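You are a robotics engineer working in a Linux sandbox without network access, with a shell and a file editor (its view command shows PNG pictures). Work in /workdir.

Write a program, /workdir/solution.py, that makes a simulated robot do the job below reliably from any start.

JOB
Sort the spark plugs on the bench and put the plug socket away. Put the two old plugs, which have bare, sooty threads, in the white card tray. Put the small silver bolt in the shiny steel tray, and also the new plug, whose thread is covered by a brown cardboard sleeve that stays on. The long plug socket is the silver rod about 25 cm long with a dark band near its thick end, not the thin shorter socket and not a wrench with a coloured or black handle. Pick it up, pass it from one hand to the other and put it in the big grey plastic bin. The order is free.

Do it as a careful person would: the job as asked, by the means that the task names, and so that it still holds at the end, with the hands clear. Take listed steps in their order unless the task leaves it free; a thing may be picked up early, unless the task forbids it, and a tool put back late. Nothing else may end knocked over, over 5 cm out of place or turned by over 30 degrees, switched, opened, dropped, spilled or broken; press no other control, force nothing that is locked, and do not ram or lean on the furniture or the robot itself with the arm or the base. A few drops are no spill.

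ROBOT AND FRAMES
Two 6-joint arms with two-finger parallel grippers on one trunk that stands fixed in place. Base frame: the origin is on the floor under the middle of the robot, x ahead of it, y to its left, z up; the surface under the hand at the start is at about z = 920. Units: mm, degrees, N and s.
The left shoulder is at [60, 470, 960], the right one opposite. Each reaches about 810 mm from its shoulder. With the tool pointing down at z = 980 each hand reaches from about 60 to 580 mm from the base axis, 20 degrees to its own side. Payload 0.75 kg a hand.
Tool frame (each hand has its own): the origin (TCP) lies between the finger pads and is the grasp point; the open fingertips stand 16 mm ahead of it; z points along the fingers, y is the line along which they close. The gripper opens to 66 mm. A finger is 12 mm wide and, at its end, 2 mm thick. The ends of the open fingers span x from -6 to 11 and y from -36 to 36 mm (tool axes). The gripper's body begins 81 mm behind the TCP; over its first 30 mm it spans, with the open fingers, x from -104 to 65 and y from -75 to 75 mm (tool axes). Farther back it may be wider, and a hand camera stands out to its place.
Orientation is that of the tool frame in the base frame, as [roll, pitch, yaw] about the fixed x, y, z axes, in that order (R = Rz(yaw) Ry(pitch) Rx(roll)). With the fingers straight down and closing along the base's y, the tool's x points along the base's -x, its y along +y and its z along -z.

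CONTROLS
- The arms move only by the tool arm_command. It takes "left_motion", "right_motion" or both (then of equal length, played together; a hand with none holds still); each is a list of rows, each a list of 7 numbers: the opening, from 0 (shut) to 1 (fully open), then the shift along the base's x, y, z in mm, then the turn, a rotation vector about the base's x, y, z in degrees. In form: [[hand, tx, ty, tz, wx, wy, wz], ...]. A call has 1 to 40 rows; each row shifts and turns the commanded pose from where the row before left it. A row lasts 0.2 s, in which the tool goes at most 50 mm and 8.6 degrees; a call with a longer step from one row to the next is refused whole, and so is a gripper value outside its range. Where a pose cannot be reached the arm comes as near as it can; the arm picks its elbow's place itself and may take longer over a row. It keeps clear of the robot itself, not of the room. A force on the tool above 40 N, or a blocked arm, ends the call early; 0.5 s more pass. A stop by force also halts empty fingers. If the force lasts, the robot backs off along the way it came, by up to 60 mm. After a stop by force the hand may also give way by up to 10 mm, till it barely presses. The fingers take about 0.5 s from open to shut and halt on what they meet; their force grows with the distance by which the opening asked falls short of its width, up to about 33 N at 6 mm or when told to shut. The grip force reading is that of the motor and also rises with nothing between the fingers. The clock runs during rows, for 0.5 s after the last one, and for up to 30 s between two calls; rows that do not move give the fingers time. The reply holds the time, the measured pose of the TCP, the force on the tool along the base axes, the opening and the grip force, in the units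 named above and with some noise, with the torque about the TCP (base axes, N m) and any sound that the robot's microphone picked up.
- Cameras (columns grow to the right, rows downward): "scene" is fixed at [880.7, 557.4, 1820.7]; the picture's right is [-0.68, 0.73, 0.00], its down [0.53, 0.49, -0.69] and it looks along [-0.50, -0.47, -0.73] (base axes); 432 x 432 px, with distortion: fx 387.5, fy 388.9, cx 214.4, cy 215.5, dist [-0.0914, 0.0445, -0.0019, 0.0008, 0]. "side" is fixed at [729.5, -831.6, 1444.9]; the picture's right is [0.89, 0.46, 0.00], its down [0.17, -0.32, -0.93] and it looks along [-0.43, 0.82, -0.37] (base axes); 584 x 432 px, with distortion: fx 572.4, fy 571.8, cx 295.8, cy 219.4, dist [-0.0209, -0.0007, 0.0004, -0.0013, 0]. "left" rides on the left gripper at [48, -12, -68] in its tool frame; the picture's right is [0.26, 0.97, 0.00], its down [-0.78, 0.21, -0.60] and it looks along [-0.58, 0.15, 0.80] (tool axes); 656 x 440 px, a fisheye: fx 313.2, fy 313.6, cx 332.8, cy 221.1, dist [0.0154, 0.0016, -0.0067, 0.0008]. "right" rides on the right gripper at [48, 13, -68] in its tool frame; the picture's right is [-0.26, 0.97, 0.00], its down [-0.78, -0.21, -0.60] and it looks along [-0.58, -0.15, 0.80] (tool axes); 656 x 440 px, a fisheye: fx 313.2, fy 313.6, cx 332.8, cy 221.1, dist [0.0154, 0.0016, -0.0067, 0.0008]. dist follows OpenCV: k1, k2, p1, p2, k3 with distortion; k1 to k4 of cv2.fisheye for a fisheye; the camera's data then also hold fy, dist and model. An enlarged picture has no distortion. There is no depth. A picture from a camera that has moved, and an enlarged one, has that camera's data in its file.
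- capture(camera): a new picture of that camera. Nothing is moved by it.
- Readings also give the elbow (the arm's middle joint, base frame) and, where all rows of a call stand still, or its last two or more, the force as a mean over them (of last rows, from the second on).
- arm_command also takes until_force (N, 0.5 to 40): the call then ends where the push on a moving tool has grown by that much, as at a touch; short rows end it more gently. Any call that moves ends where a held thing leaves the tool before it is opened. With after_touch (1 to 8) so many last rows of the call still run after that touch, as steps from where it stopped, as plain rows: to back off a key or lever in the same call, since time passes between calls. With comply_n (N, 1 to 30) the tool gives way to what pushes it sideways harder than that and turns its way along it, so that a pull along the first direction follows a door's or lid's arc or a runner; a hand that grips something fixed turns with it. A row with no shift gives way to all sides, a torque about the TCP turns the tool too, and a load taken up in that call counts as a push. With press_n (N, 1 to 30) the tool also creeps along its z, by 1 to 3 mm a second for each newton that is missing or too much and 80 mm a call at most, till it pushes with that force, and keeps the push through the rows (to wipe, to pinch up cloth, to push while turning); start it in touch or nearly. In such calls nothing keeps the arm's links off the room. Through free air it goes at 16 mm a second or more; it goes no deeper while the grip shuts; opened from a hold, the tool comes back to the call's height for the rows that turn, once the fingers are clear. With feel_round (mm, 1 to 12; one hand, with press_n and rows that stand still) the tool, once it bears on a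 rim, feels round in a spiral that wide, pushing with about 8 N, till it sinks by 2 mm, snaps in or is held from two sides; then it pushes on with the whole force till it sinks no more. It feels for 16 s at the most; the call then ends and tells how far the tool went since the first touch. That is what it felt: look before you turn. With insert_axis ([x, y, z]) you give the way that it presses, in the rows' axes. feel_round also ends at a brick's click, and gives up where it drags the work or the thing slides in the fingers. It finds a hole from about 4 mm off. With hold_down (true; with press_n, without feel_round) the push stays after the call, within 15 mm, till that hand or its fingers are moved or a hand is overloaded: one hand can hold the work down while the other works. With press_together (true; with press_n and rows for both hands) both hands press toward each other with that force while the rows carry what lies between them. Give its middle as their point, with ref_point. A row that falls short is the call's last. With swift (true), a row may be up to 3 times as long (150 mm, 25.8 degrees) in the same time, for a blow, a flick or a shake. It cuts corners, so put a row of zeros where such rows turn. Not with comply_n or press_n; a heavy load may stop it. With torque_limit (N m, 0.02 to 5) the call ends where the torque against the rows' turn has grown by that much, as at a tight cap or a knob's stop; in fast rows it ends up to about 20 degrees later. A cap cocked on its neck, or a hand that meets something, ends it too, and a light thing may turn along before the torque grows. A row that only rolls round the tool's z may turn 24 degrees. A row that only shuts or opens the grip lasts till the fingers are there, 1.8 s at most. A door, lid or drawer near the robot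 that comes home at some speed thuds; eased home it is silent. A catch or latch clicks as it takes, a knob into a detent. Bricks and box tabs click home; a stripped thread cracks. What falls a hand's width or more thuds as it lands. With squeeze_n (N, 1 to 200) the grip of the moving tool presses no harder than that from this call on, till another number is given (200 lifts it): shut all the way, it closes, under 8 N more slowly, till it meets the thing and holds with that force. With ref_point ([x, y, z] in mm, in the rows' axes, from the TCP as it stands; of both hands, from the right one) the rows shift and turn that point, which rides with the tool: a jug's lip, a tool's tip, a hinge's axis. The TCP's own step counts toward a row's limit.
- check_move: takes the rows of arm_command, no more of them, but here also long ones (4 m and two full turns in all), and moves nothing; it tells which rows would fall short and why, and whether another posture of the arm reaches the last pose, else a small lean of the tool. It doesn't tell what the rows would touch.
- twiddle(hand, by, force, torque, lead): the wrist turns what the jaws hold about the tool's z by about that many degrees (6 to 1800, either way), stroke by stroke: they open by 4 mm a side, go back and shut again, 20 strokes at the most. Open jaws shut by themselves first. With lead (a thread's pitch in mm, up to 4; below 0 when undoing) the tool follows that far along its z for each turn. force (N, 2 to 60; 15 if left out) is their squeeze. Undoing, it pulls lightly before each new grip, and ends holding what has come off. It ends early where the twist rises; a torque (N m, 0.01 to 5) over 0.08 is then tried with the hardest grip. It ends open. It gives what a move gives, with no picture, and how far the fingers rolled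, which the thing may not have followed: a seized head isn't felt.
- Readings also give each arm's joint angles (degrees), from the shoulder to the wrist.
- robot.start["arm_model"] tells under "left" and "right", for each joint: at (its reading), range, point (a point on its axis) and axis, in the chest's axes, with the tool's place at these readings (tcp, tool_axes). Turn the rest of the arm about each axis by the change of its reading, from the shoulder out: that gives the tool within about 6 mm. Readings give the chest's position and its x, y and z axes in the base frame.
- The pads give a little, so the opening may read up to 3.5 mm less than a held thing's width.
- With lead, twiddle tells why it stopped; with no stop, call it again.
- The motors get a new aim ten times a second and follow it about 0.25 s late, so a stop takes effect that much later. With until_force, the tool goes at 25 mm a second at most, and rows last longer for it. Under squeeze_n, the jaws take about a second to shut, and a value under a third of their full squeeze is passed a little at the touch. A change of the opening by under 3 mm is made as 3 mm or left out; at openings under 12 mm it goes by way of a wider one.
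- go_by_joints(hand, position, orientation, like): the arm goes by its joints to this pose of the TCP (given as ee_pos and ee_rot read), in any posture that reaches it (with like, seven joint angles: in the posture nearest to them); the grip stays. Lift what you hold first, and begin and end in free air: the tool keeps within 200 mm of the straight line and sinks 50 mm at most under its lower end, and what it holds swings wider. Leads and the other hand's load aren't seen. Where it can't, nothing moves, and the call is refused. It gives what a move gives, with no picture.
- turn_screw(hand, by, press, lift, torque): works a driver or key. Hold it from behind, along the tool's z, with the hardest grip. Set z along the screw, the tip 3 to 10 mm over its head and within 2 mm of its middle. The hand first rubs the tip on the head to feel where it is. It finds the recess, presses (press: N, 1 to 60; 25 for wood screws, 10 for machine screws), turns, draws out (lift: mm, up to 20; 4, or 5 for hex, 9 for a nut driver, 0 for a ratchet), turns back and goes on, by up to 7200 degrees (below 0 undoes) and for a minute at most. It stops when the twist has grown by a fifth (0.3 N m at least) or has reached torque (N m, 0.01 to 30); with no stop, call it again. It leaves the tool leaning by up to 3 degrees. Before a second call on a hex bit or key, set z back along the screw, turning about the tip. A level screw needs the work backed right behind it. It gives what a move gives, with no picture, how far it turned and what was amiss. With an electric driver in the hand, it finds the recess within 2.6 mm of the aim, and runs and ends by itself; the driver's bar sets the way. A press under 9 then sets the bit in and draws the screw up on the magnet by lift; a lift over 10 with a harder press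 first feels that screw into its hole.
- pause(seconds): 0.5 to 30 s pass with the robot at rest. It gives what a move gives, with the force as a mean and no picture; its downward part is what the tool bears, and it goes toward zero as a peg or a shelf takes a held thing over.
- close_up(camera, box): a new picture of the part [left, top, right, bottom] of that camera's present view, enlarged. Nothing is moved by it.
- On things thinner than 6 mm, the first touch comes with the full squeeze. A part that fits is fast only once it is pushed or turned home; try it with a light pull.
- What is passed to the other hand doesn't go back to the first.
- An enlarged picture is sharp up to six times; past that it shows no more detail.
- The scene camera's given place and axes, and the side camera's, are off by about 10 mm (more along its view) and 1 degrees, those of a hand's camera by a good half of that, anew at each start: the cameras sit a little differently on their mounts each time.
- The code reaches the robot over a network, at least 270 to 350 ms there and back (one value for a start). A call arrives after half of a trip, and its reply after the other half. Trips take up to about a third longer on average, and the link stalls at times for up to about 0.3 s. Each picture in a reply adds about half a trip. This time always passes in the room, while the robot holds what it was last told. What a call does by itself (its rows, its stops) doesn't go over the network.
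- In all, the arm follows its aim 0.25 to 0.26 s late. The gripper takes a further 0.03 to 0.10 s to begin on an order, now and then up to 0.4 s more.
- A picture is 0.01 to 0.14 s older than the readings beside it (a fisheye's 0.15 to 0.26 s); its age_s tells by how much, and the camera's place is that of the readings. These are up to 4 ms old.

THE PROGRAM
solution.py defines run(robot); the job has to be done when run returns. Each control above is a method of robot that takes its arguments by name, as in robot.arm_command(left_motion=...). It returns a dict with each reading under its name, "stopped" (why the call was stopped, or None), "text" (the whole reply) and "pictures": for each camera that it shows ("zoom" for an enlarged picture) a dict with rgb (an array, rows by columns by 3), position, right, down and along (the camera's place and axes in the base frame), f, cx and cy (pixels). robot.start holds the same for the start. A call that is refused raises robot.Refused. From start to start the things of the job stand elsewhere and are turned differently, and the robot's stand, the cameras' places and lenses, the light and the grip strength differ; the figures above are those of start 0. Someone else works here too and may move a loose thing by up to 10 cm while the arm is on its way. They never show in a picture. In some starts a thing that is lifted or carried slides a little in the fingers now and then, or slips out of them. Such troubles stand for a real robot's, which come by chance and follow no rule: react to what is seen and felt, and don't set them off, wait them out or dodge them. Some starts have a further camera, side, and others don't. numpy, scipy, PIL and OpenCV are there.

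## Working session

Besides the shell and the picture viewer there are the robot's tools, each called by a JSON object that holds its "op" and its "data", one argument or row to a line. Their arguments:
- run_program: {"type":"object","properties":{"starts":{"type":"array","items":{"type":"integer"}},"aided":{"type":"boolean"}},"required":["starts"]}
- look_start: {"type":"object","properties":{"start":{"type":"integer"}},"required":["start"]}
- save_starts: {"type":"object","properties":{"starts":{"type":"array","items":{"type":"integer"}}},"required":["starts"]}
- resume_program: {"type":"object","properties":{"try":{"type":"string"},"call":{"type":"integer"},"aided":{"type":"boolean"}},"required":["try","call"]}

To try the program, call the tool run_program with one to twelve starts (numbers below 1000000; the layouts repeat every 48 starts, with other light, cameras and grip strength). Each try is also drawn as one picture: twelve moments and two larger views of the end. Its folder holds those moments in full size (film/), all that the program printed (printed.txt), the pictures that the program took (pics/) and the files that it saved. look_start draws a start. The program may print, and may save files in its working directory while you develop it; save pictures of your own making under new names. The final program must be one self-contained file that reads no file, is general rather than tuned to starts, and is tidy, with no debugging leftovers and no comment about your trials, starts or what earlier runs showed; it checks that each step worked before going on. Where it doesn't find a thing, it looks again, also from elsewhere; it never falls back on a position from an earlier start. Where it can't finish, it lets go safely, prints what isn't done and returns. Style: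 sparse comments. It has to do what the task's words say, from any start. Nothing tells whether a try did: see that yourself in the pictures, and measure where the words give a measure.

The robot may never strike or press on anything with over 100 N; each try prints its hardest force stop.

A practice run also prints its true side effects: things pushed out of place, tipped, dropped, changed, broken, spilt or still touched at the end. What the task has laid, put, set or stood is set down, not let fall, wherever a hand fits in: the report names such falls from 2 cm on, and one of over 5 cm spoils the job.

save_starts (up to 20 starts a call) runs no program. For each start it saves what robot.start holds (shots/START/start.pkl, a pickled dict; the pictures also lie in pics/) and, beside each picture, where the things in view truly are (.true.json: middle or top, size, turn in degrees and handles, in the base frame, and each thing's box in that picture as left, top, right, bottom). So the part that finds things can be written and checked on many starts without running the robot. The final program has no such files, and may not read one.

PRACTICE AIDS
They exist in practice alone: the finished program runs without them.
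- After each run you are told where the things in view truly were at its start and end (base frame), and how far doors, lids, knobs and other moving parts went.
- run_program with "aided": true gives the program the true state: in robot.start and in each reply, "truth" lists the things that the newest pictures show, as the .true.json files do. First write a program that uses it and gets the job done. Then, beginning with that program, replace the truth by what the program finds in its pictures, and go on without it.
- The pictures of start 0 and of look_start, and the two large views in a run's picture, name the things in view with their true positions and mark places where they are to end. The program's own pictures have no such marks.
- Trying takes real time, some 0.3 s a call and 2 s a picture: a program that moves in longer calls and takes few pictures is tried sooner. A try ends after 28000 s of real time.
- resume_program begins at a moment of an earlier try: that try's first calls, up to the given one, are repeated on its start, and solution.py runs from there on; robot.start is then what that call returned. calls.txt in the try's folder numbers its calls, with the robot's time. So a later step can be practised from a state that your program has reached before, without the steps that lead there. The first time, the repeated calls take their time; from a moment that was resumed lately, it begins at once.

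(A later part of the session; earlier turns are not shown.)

View /tmp/v.png

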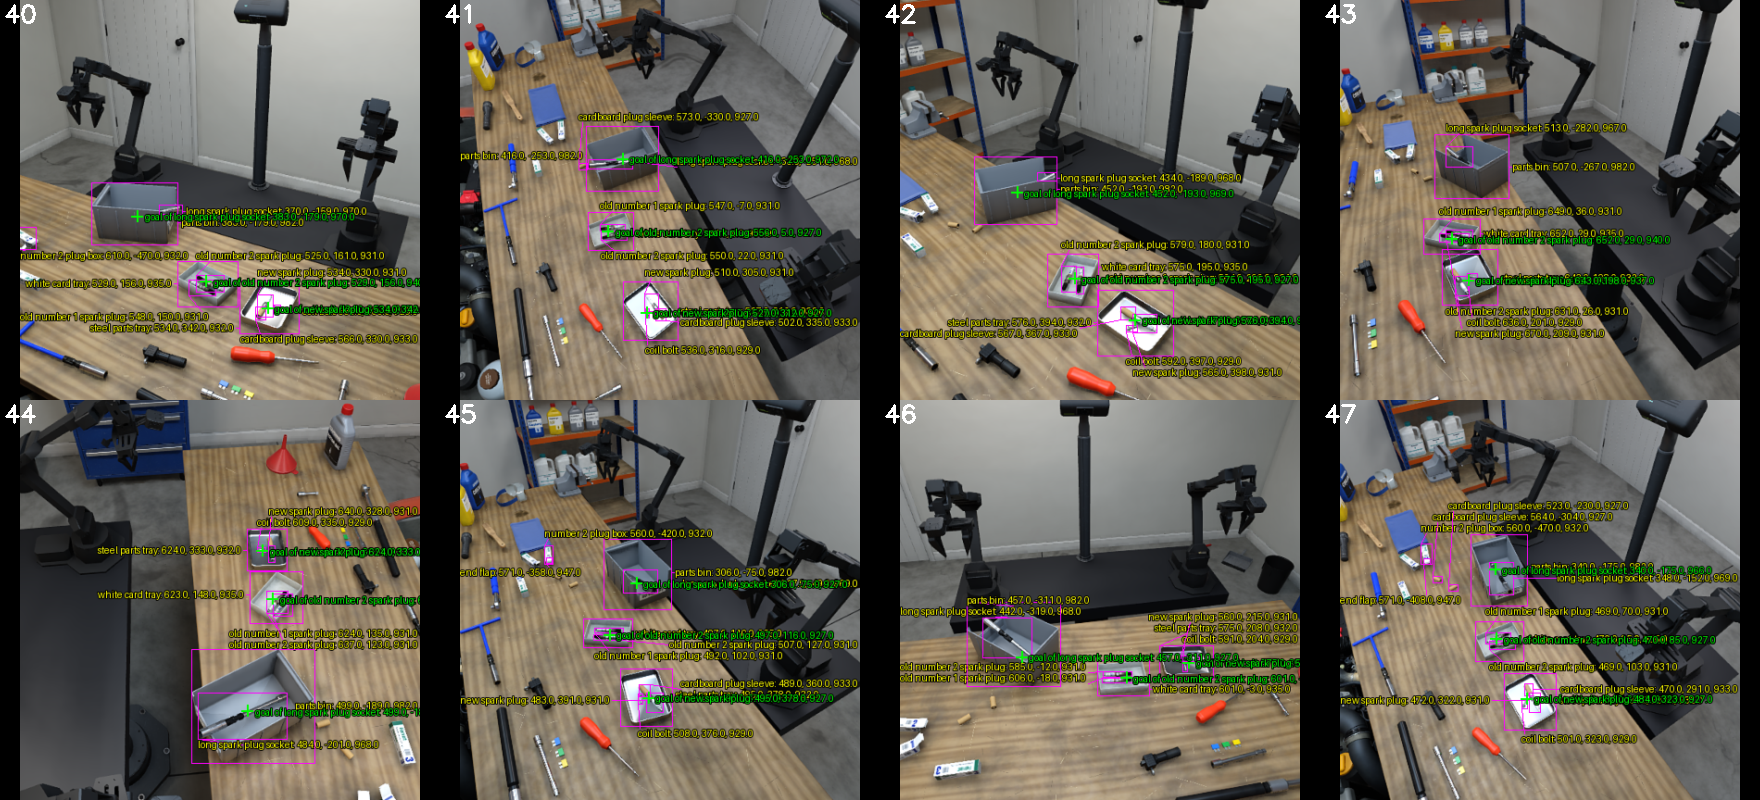

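{"op": "run_program", "data": {
  "starts": [704213,518094,930641,262622],
  "aided": false
}}

```text
start 704213: the program ran to its end; ended at 328 s after 166 calls; force stops 0; side effects: none; picture: runs/037_start704213/film.png
truly, at the start (base frame, mm): old number 1 spark plug middle [315.0, 151.0, 927.0], turned -90.0 degrees; white card tray middle [479.0, 105.0, 935.0], turned -112.0 degrees; old number 2 spark plug middle [335.0, 81.0, 927.0], turned -90.0 degrees; coil bolt middle [365.0, 234.0, 925.0], turned -90.0 degrees; steel parts tray middle [500.0, 386.0, 932.0], turned -103.0 degrees; new spark plug middle [315.0, 302.0, 927.0], turned -87.0 degrees; long spark plug socket middle [379.0, 475.0, 929.0], turned 0.0 degrees; parts bin middle [346.0, -138.0, 982.0], turned 56.0 degrees; cardboard plug sleeve middle [347.0, 301.0, 929.0], turned -87.0 degrees; number 2 plug box middle [560.0, -420.0, 932.0], turned 80.0 degrees; end flap middle [571.0, -358.0, 947.0], turned to 100.0 degrees (shut 0.0, open 170.0); end flap middle [619.0, -353.0, 953.0], turned to 130.0 degrees (shut 0.0, open 170.0); blue rag middle [595.0, -635.0, 926.0], its own corners [[523.0, -777.0, 923.0], [528.0, -776.0, 929.0], [530.0, -495.0, 929.0], [526.0, -496.0, 923.0]], 53% lying open; cardboard plug sleeve middle [564.0, -254.0, 927.0], turned -150.0 degrees; number 1 plug box middle [640.0, -410.0, 932.0], turned 110.0 degrees; cardboard plug sleeve middle [523.0, -180.0, 927.0], turned -80.0 degrees
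truly, at the end (base frame, mm): old number 1 spark plug middle [463.0, 108.0, 931.0], turned 172.0 degrees; white card tray middle [476.0, 106.0, 935.0], turned -112.0 degrees; old number 2 spark plug middle [491.0, 100.0, 931.0], turned -16.0 degrees; coil bolt middle [487.0, 387.0, 929.0], turned 68.0 degrees; steel parts tray middle [498.0, 385.0, 932.0], turned -103.0 degrees; new spark plug middle [515.0, 381.0, 931.0], turned 172.0 degrees; long spark plug socket middle [361.0, -153.0, 968.0], turned 57.0 degrees; parts bin middle [346.0, -138.0, 982.0], turned 56.0 degrees; cardboard plug sleeve middle [508.0, 350.0, 933.0], turned 172.0 degrees; number 2 plug box middle [560.0, -420.0, 932.0], turned 80.0 degrees; end flap middle [571.0, -358.0, 947.0], turned to 100.0 degrees (shut 0.0, open 170.0)
truly, parts that move: end flap turns from 0 (shut) to 170 (open) degrees: 100 at the start, 100 to 100 on the way, 100 at the end; end flap turns from 0 (shut) to 170 (open) degrees: 130 at the start, 130 to 130 on the way, 130 at the end; end flap turns from 0 (shut) to 170 (open) degrees: 100 at the start, 100 to 100 on the way, 100 at the end; end flap turns from 0 (shut) to 170 (open) degrees: 0 at the start, 0 to 0 on the way, 0 at the end
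Done: the plugs and the bolt are in their trays, and the plug socket is in the bin.

start 518094: the program ran to its end; ended at 328 s after 168 calls; force stops 0; side effects: none; picture: runs/037_start518094/film.png
truly, at the start (base frame, mm): old number 1 spark plug middle [365.0, -299.0, 927.0], turned -90.0 degrees; white card tray middle [526.0, -282.0, 935.0], turned 58.0 degrees; old number 2 spark plug middle [385.0, -369.0, 927.0], turned -90.0 degrees; coil bolt middle [415.0, -216.0, 925.0], turned -90.0 degrees; steel parts tray middle [553.0, -15.0, 932.0], turned -82.0 degrees; new spark plug middle [365.0, -148.0, 927.0], turned -87.0 degrees; long spark plug socket middle [429.0, 25.0, 929.0], turned 0.0 degrees; parts bin middle [385.0, -598.0, 982.0], turned 19.0 degrees; cardboard plug sleeve middle [397.0, -149.0, 929.0], turned -87.0 degrees; funnel middle [660.0, 350.0, 982.0], turned -50.0 degrees
truly, at the end (base frame, mm): old number 1 spark plug middle [513.0, -274.0, 931.0], turned 148.0 degrees; white card tray middle [526.0, -281.0, 935.0], turned 58.0 degrees; old number 2 spark plug middle [539.0, -290.0, 931.0], turned 154.0 degrees; coil bolt middle [546.0, -31.0, 929.0], turned 153.0 degrees; steel parts tray middle [557.0, -17.0, 932.0], turned -82.0 degrees; new spark plug middle [573.0, -26.0, 931.0], turned -172.0 degrees; long spark plug socket middle [393.0, -615.0, 969.0], turned 46.0 degrees; parts bin middle [385.0, -598.0, 982.0], turned 19.0 degrees
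truly, parts that move: end flap turns from 0 (shut) to 170 (open) degrees: 100 at the start, 100 to 100 on the way, 100 at the end; end flap turns from 0 (shut) to 170 (open) degrees: 130 at the start, 130 to 130 on the way, 130 at the end; blue ratchet reverse lever turns from -25 (shut) to 25 (open) degrees: 25 at the start, 25 to 25 on the way, 25 at the end
Done: the plugs and the bolt are in their trays, and the plug socket is in the bin.

start 930641: the program ran to its end; ended at 358 s after 170 calls; force stops 0; side effects: none; picture: runs/037_start930641/film.png
truly, at the start (base frame, mm): old number 1 spark plug middle [415.0, 51.0, 927.0], turned -90.0 degrees; white card tray middle [573.0, 16.0, 935.0], turned -129.0 degrees; old number 2 spark plug middle [435.0, -19.0, 927.0], turned -90.0 degrees; coil bolt middle [465.0, 134.0, 925.0], turned -90.0 degrees; steel parts tray middle [590.0, 270.0, 932.0], turned -90.0 degrees; new spark plug middle [415.0, 202.0, 927.0], turned -87.0 degrees; long spark plug socket middle [479.0, 375.0, 929.0], turned 0.0 degrees; parts bin middle [424.0, -222.0, 982.0], turned 170.0 degrees; cardboard plug sleeve middle [447.0, 201.0, 929.0], turned -87.0 degrees; end flap middle [671.0, -458.0, 947.0], turned to 100.0 degrees (shut 0.0, open 170.0); number 2 plug box middle [660.0, -520.0, 932.0], turned 80.0 degrees; cardboard plug sleeve middle [623.0, -280.0, 927.0], turned -80.0 degrees; cardboard plug sleeve middle [664.0, -354.0, 927.0], turned -150.0 degrees
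truly, at the end (base frame, mm): old number 1 spark plug middle [577.0, -2.0, 931.0], turned -35.0 degrees; white card tray middle [573.0, 16.0, 935.0], turned -129.0 degrees; old number 2 spark plug middle [560.0, 15.0, 931.0], turned -23.0 degrees; coil bolt middle [605.0, 277.0, 929.0], turned -122.0 degrees; steel parts tray middle [588.0, 272.0, 932.0], turned -90.0 degrees; new spark plug middle [572.0, 281.0, 931.0], turned -172.0 degrees; long spark plug socket middle [432.0, -208.0, 968.0], turned -99.0 degrees; parts bin middle [424.0, -222.0, 982.0], turned 170.0 degrees
truly, parts that move: end flap turns from 0 (shut) to 170 (open) degrees: 100 at the start, 100 to 100 on the way, 100 at the end; end flap turns from 0 (shut) to 170 (open) degrees: 100 at the start, 100 to 100 on the way, 100 at the end; end flap turns from 0 (shut) to 170 (open) degrees: 130 at the start, 130 to 130 on the way, 130 at the end
Done: the plugs and the bolt are in their trays, and the plug socket is in the bin.

start 262622: the program ran to its end; ended at 377 s after 186 calls; force stops 0; side effects: none; picture: runs/037_start262622/film.png
truly, at the start (base frame, mm): old number 1 spark plug middle [365.0, 151.0, 927.0], turned -90.0 degrees; white card tray middle [501.0, 204.0, 935.0], turned -100.0 degrees; old number 2 spark plug middle [385.0, 81.0, 927.0], turned -90.0 degrees; coil bolt middle [415.0, 234.0, 925.0], turned -90.0 degrees; steel parts tray middle [554.0, 373.0, 932.0], turned -90.0 degrees; new spark plug middle [365.0, 302.0, 927.0], turned -87.0 degrees; long spark plug socket middle [429.0, 475.0, 929.0], turned 0.0 degrees; parts bin middle [398.0, -130.0, 982.0], turned 154.0 degrees; cardboard plug sleeve middle [397.0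, 301.0, 929.0], turned -87.0 degrees; number 2 plug box middle [610.0, -420.0, 932.0], turned 80.0 degrees; end flap middle [621.0, -358.0, 947.0], turned to 100.0 degrees (shut 0.0, open 170.0); end flap middle [669.0, -353.0, 953.0], turned to 130.0 degrees (shut 0.0, open 170.0); cardboard plug sleeve middle [614.0, -254.0, 927.0], turned -150.0 degrees; blue rag middle [645.0, -635.0, 926.0], its own corners [[573.0, -777.0, 923.0], [578.0, -776.0, 929.0], [580.0, -495.0, 929.0], [576.0, -496.0, 923.0]], 53% lying open
truly, at the end (base frame, mm): old number 1 spark plug middle [514.0, 199.0, 931.0], turned -6.0 degrees; white card tray middle [496.0, 205.0, 935.0], turned -100.0 degrees; old number 2 spark plug middle [484.0, 201.0, 931.0], turned 177.0 degrees; coil bolt middle [565.0, 369.0, 929.0], turned -92.0 degrees; steel parts tray middle [552.0, 370.0, 932.0], turned -90.0 degrees; new spark plug middle [535.0, 364.0, 931.0], turned 4.0 degrees; long spark plug socket middle [422.0, -131.0, 967.0], turned -115.0 degrees; parts bin middle [398.0, -130.0, 982.0], turned 154.0 degrees; cardboard plug sleeve middle [536.0, 396.0, 933.0], turned 4.0 degrees
truly, parts that move: end flap turns from 0 (shut) to 170 (open) degrees: 100 at the start, 100 to 100 on the way, 100 at the end; end flap turns from 0 (shut) to 170 (open) degrees: 130 at the start, 130 to 130 on the way, 130 at the end; end flap turns from 0 (shut) to 170 (open) degrees: 100 at the start, 100 to 100 on the way, 100 at the end; end flap turns from 0 (shut) to 170 (open) degrees: 0 at the start, 0 to 0 on the way, 0 at the end
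Done: the plugs and the bolt are in their trays, and the plug socket is in the bin.
```

```bash
cd /workdir/runs; grep -n 'pause\|go_by' 036_start44/calls.txt 036_start45/calls.txt 036_start47/calls.txt; ls 036_start44/pics | grep png | tr '\n' ' ' | cut -c1-1800
```

```text
036_start44/calls.txt:160:160 286.8 s pause
036_start44/calls.txt:161:161 287.9 s go_by_joints
036_start45/calls.txt:39:39 76.5 s pause
036_start45/calls.txt:43:43 82.0 s go_by_joints
036_start45/calls.txt:139:139 244.2 s pause
036_start45/calls.txt:143:143 249.8 s go_by_joints
036_start47/calls.txt:40:40 74.1 s go_by_joints
000_left.png 000_right.png 000_scene.png 000_side.png 003_zoom.png 004_zoom.png 005_zoom.png 006_zoom.png 007_zoom.png 009_zoom.png 010_zoom.png 011_zoom.png 012_zoom.png 013_zoom.png 014_left.png 017_left.png 019_left.png 022_right.png 024_right.png 027_right.png 031_right.png 035_left.png 036_zoom.png 040_left.png 041_zoom.png 053_left.png 054_zoom.png 066_left.png 067_zoom.png 072_left.png 073_zoom.png 076_left.png 077_zoom.png 086_left.png 087_zoom.png 096_left.png 097_zoom.png 100_left.png 101_zoom.png 103_left.png 104_zoom.png 117_left.png 118_zoom.png 127_left.png 128_zoom.png 131_left.png 133_zoom.png 135_left.png 136_zoom.png 146_left.png 147_zoom.png 157_left.png 158_zoom.png 161_left.png 162_zoom.png 164_left.png 165_zoom.png 173_zoom.png 178_right.png 187_zoom.png 192_zoom.png 193_zoom.png 194_zoom.png 195_zoom.png 196_zoom.png 197_zoom.png 198_zoom.png 199_zoom.png 200_zoom.png 201_zoom.png 202_zoom.png 206_right.png 207_zoom.png 216_right.png 218_zoom.png 
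```

```bash
cd /workdir; md5sum solution.py; ls; ls -d */ | head -50; find . -path '*037*' -name 'film.png' | head; find . -path '*037*' -maxdepth 3 | head -40
```

```text
1b4d8c42f6dca99c6b6f69ca5260886a  solution.py
__pycache__
dev
pics
runs
shots
solution.py
start0
__pycache__/
dev/
pics/
runs/
shots/
start0/
./runs/037_start518094/film.png
./runs/037_start930641/film.png
./runs/037_start704213/film.png
./runs/037_start262622/film.png
./runs/013_start22/v037_scene.pkl
./runs/037_start518094
./runs/037_start518094/film
./runs/037_start518094/calls.txt
./runs/037_start518094/solution.py
./runs/037_start518094/printed.txt
./runs/037_start518094/pics
./runs/037_start518094/film.png
./runs/027_start59/v037_right.pkl
./runs/023_start9/v037_scene.pkl
./runs/027_start51/v037_scene.pkl
./runs/033_start82/v037_scene.pkl
./runs/022_start25/v037_scene.pkl
./runs/037_start930641
./runs/037_start930641/film
./runs/037_start930641/calls.txt
./runs/037_start930641/solution.py
./runs/037_start930641/printed.txt
./runs/037_start930641/pics
./runs/037_start930641/film.png
./runs/037_start704213
./runs/037_start704213/film
./runs/037_start704213/calls.txt
./runs/037_start704213/solution.py
./runs/037_start704213/printed.txt
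./runs/037_start704213/pics
./runs/037_start704213/film.png
./runs/031_start66/v037_scene.pkl
./runs/030_start61/v037_scene.pkl
./runs/037_start262622
./runs/037_start262622/film
./runs/037_start262622/calls.txt
./runs/037_start262622/solution.py
./runs/037_start262622/printed.txt
./runs/037_start262622/pics
./runs/037_start262622/film.png
./runs/022_start9/v037_left.pkl
./runs/033_start121/v037_left.pkl
```

View /workdir/runs/037_start704213/film.png

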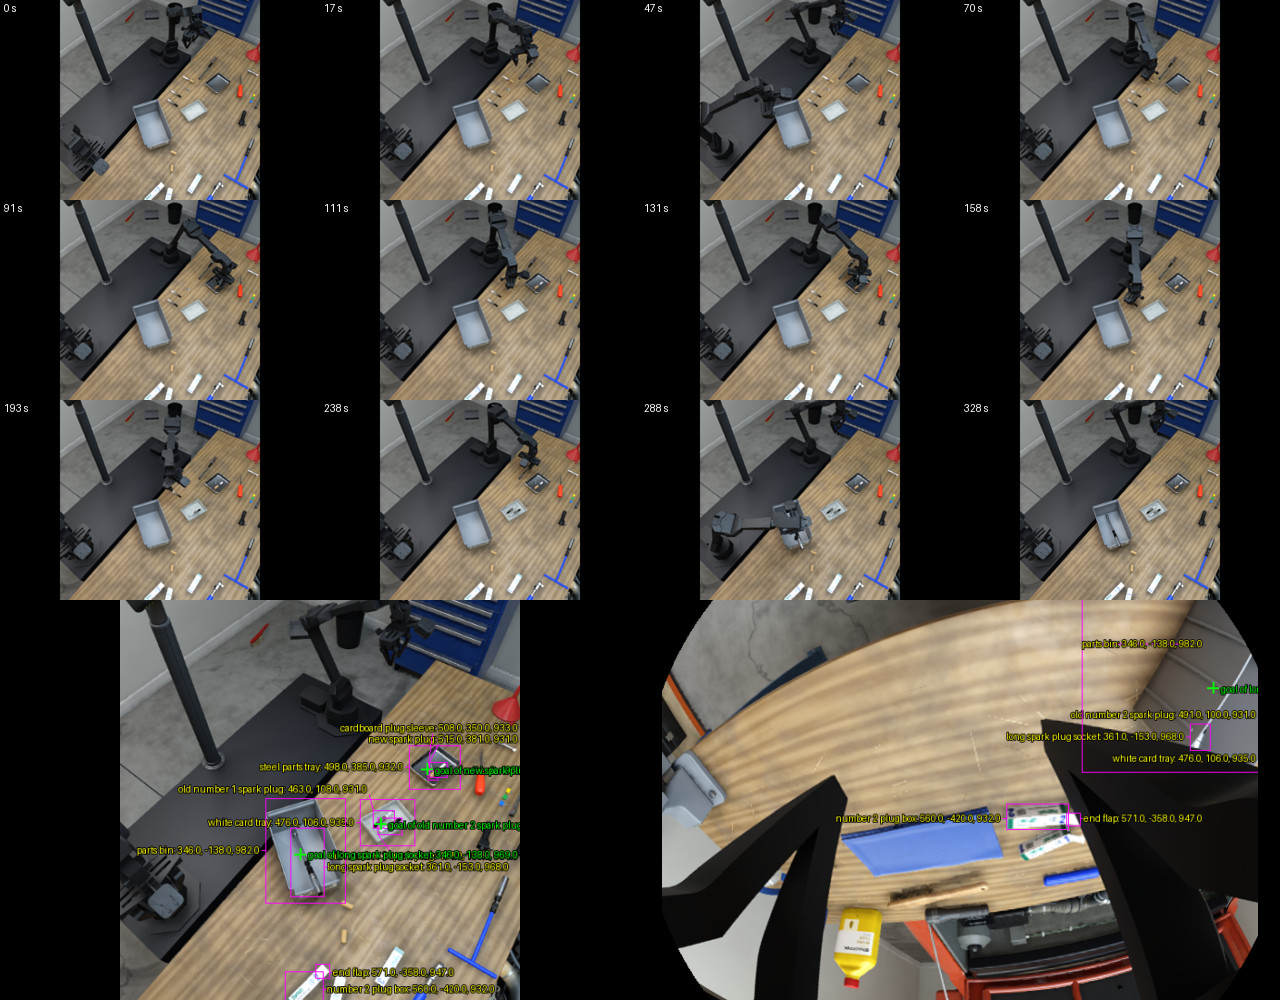

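View /workdir/runs/037_start518094/film.png

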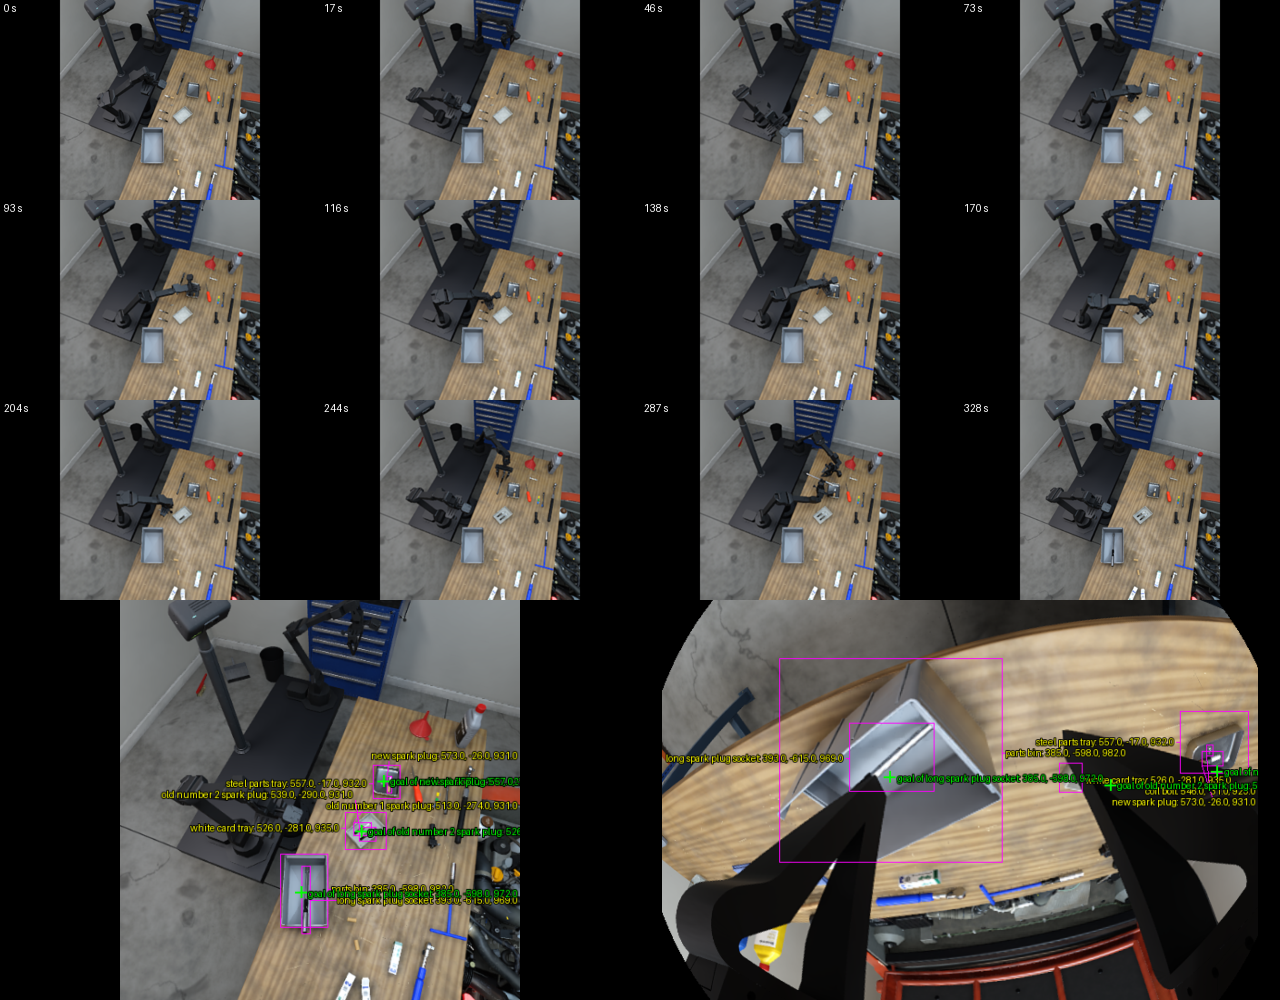

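View /workdir/runs/037_start930641/film.png

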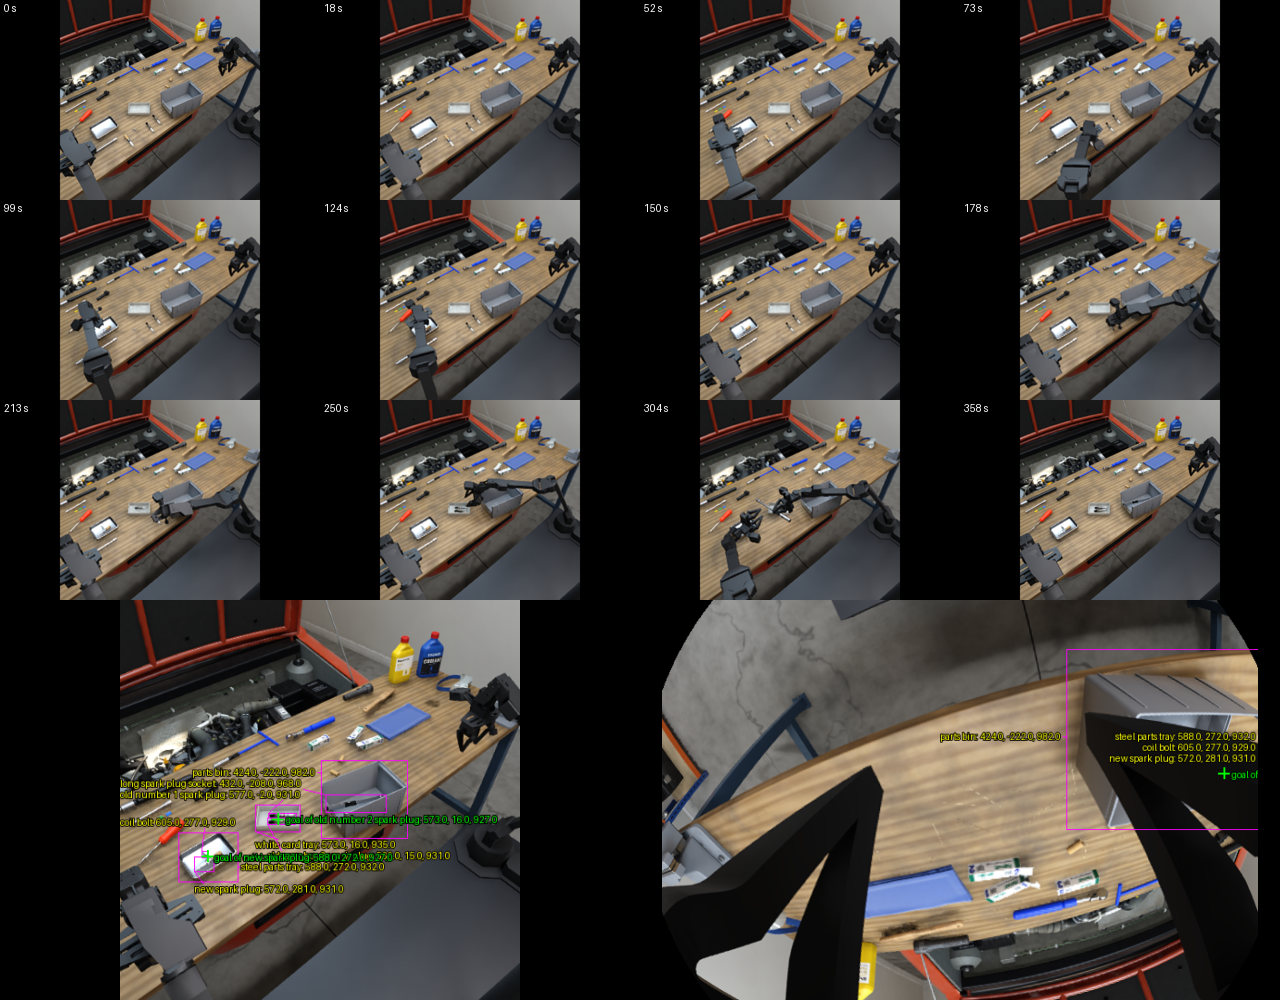

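View /workdir/runs/037_start262622/film.png

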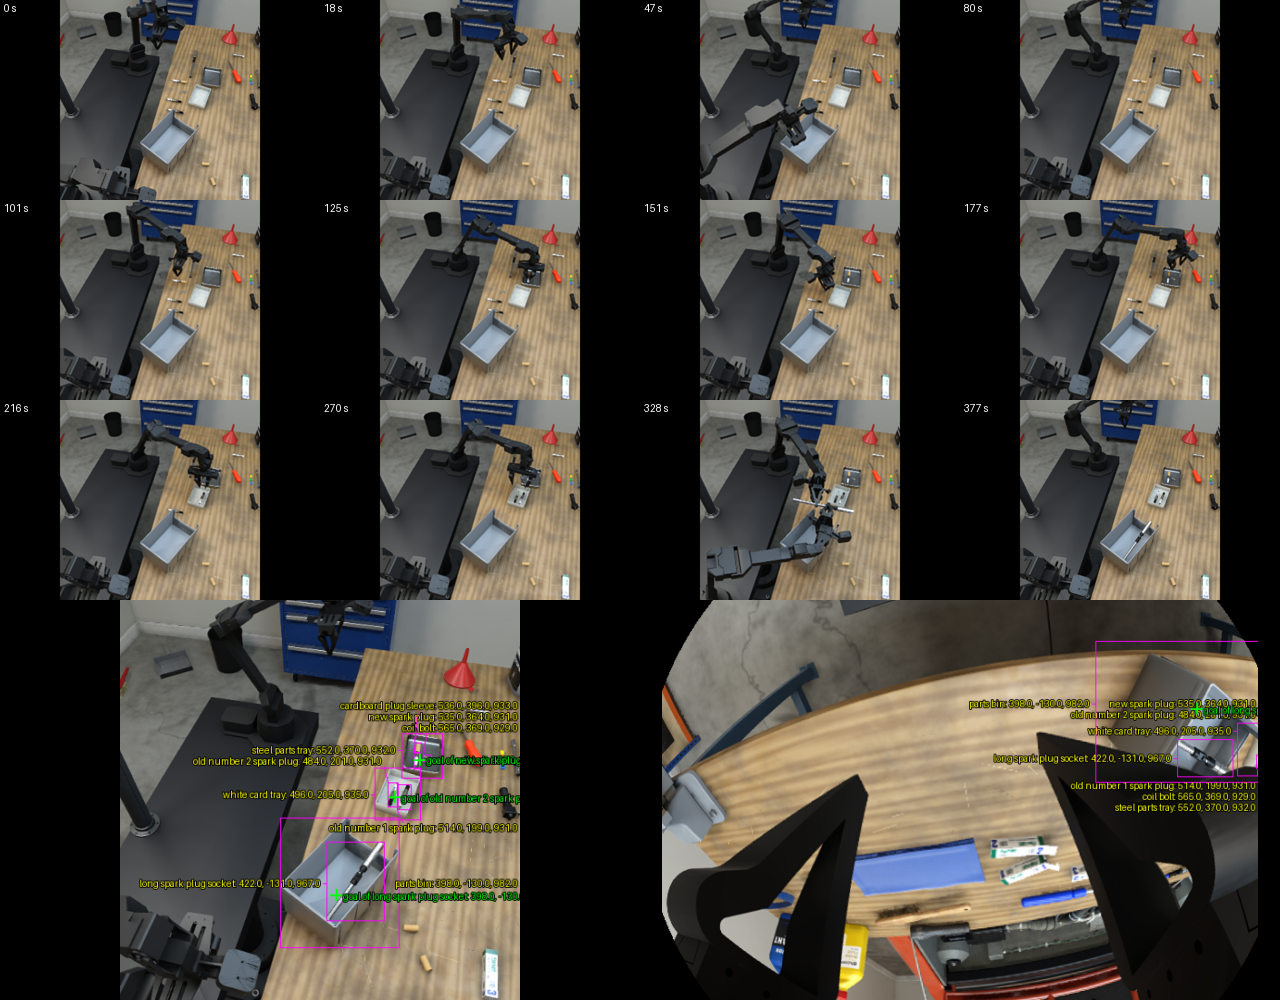

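```bash
cd /workdir; for d in runs/036_* runs/037_*; do echo "== $d $(md5sum < $d/solution.py | cut -c1-8)"; cat $d/printed.txt | head -20; done
```

```text
== runs/036_start40 1b4d8c42
Done: the plugs and the bolt are in their trays, and the plug socket is in the bin.
== runs/036_start41 1b4d8c42
Done: the plugs and the bolt are in their trays, and the plug socket is in the bin.
== runs/036_start42 1b4d8c42
Done: the plugs and the bolt are in their trays, and the plug socket is in the bin.
== runs/036_start43 1b4d8c42
Done: the plugs and the bolt are in their trays, and the plug socket is in the bin.
== runs/036_start44 1b4d8c42
Setback: the right arm was stopped (stopped in row 5 (right hand): the force on the tool passed its limit at 40 N (the readings are from after the stop); the commanded pose is now the measured one).
Done: the plugs and the bolt are in their trays, and the plug socket is in the bin.
== runs/036_start45 1b4d8c42
Setback: the left arm was stopped (stopped in row 3 (left hand): the held thing left the tool; the commanded pose is now the measured one).
Setback: the left arm was stopped (stopped in row 3 (left hand): the held thing left the tool; the commanded pose is now the measured one).
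Done: the plugs and the bolt are in their trays, and the plug socket is in the bin.
== runs/036_start46 1b4d8c42
Done: the plugs and the bolt are in their trays, and the plug socket is in the bin.
== runs/036_start47 1b4d8c42
Done: the plugs and the bolt are in their trays, and the plug socket is in the bin.
== runs/037_start262622 1b4d8c42
Done: the plugs and the bolt are in their trays, and the plug socket is in the bin.
== runs/037_start518094 1b4d8c42
Done: the plugs and the bolt are in their trays, and the plug socket is in the bin.
== runs/037_start704213 1b4d8c42
Done: the plugs and the bolt are in their trays, and the plug socket is in the bin.
== runs/037_start930641 1b4d8c42
Done: the plugs and the bolt are in their trays, and the plug socket is in the bin.
```

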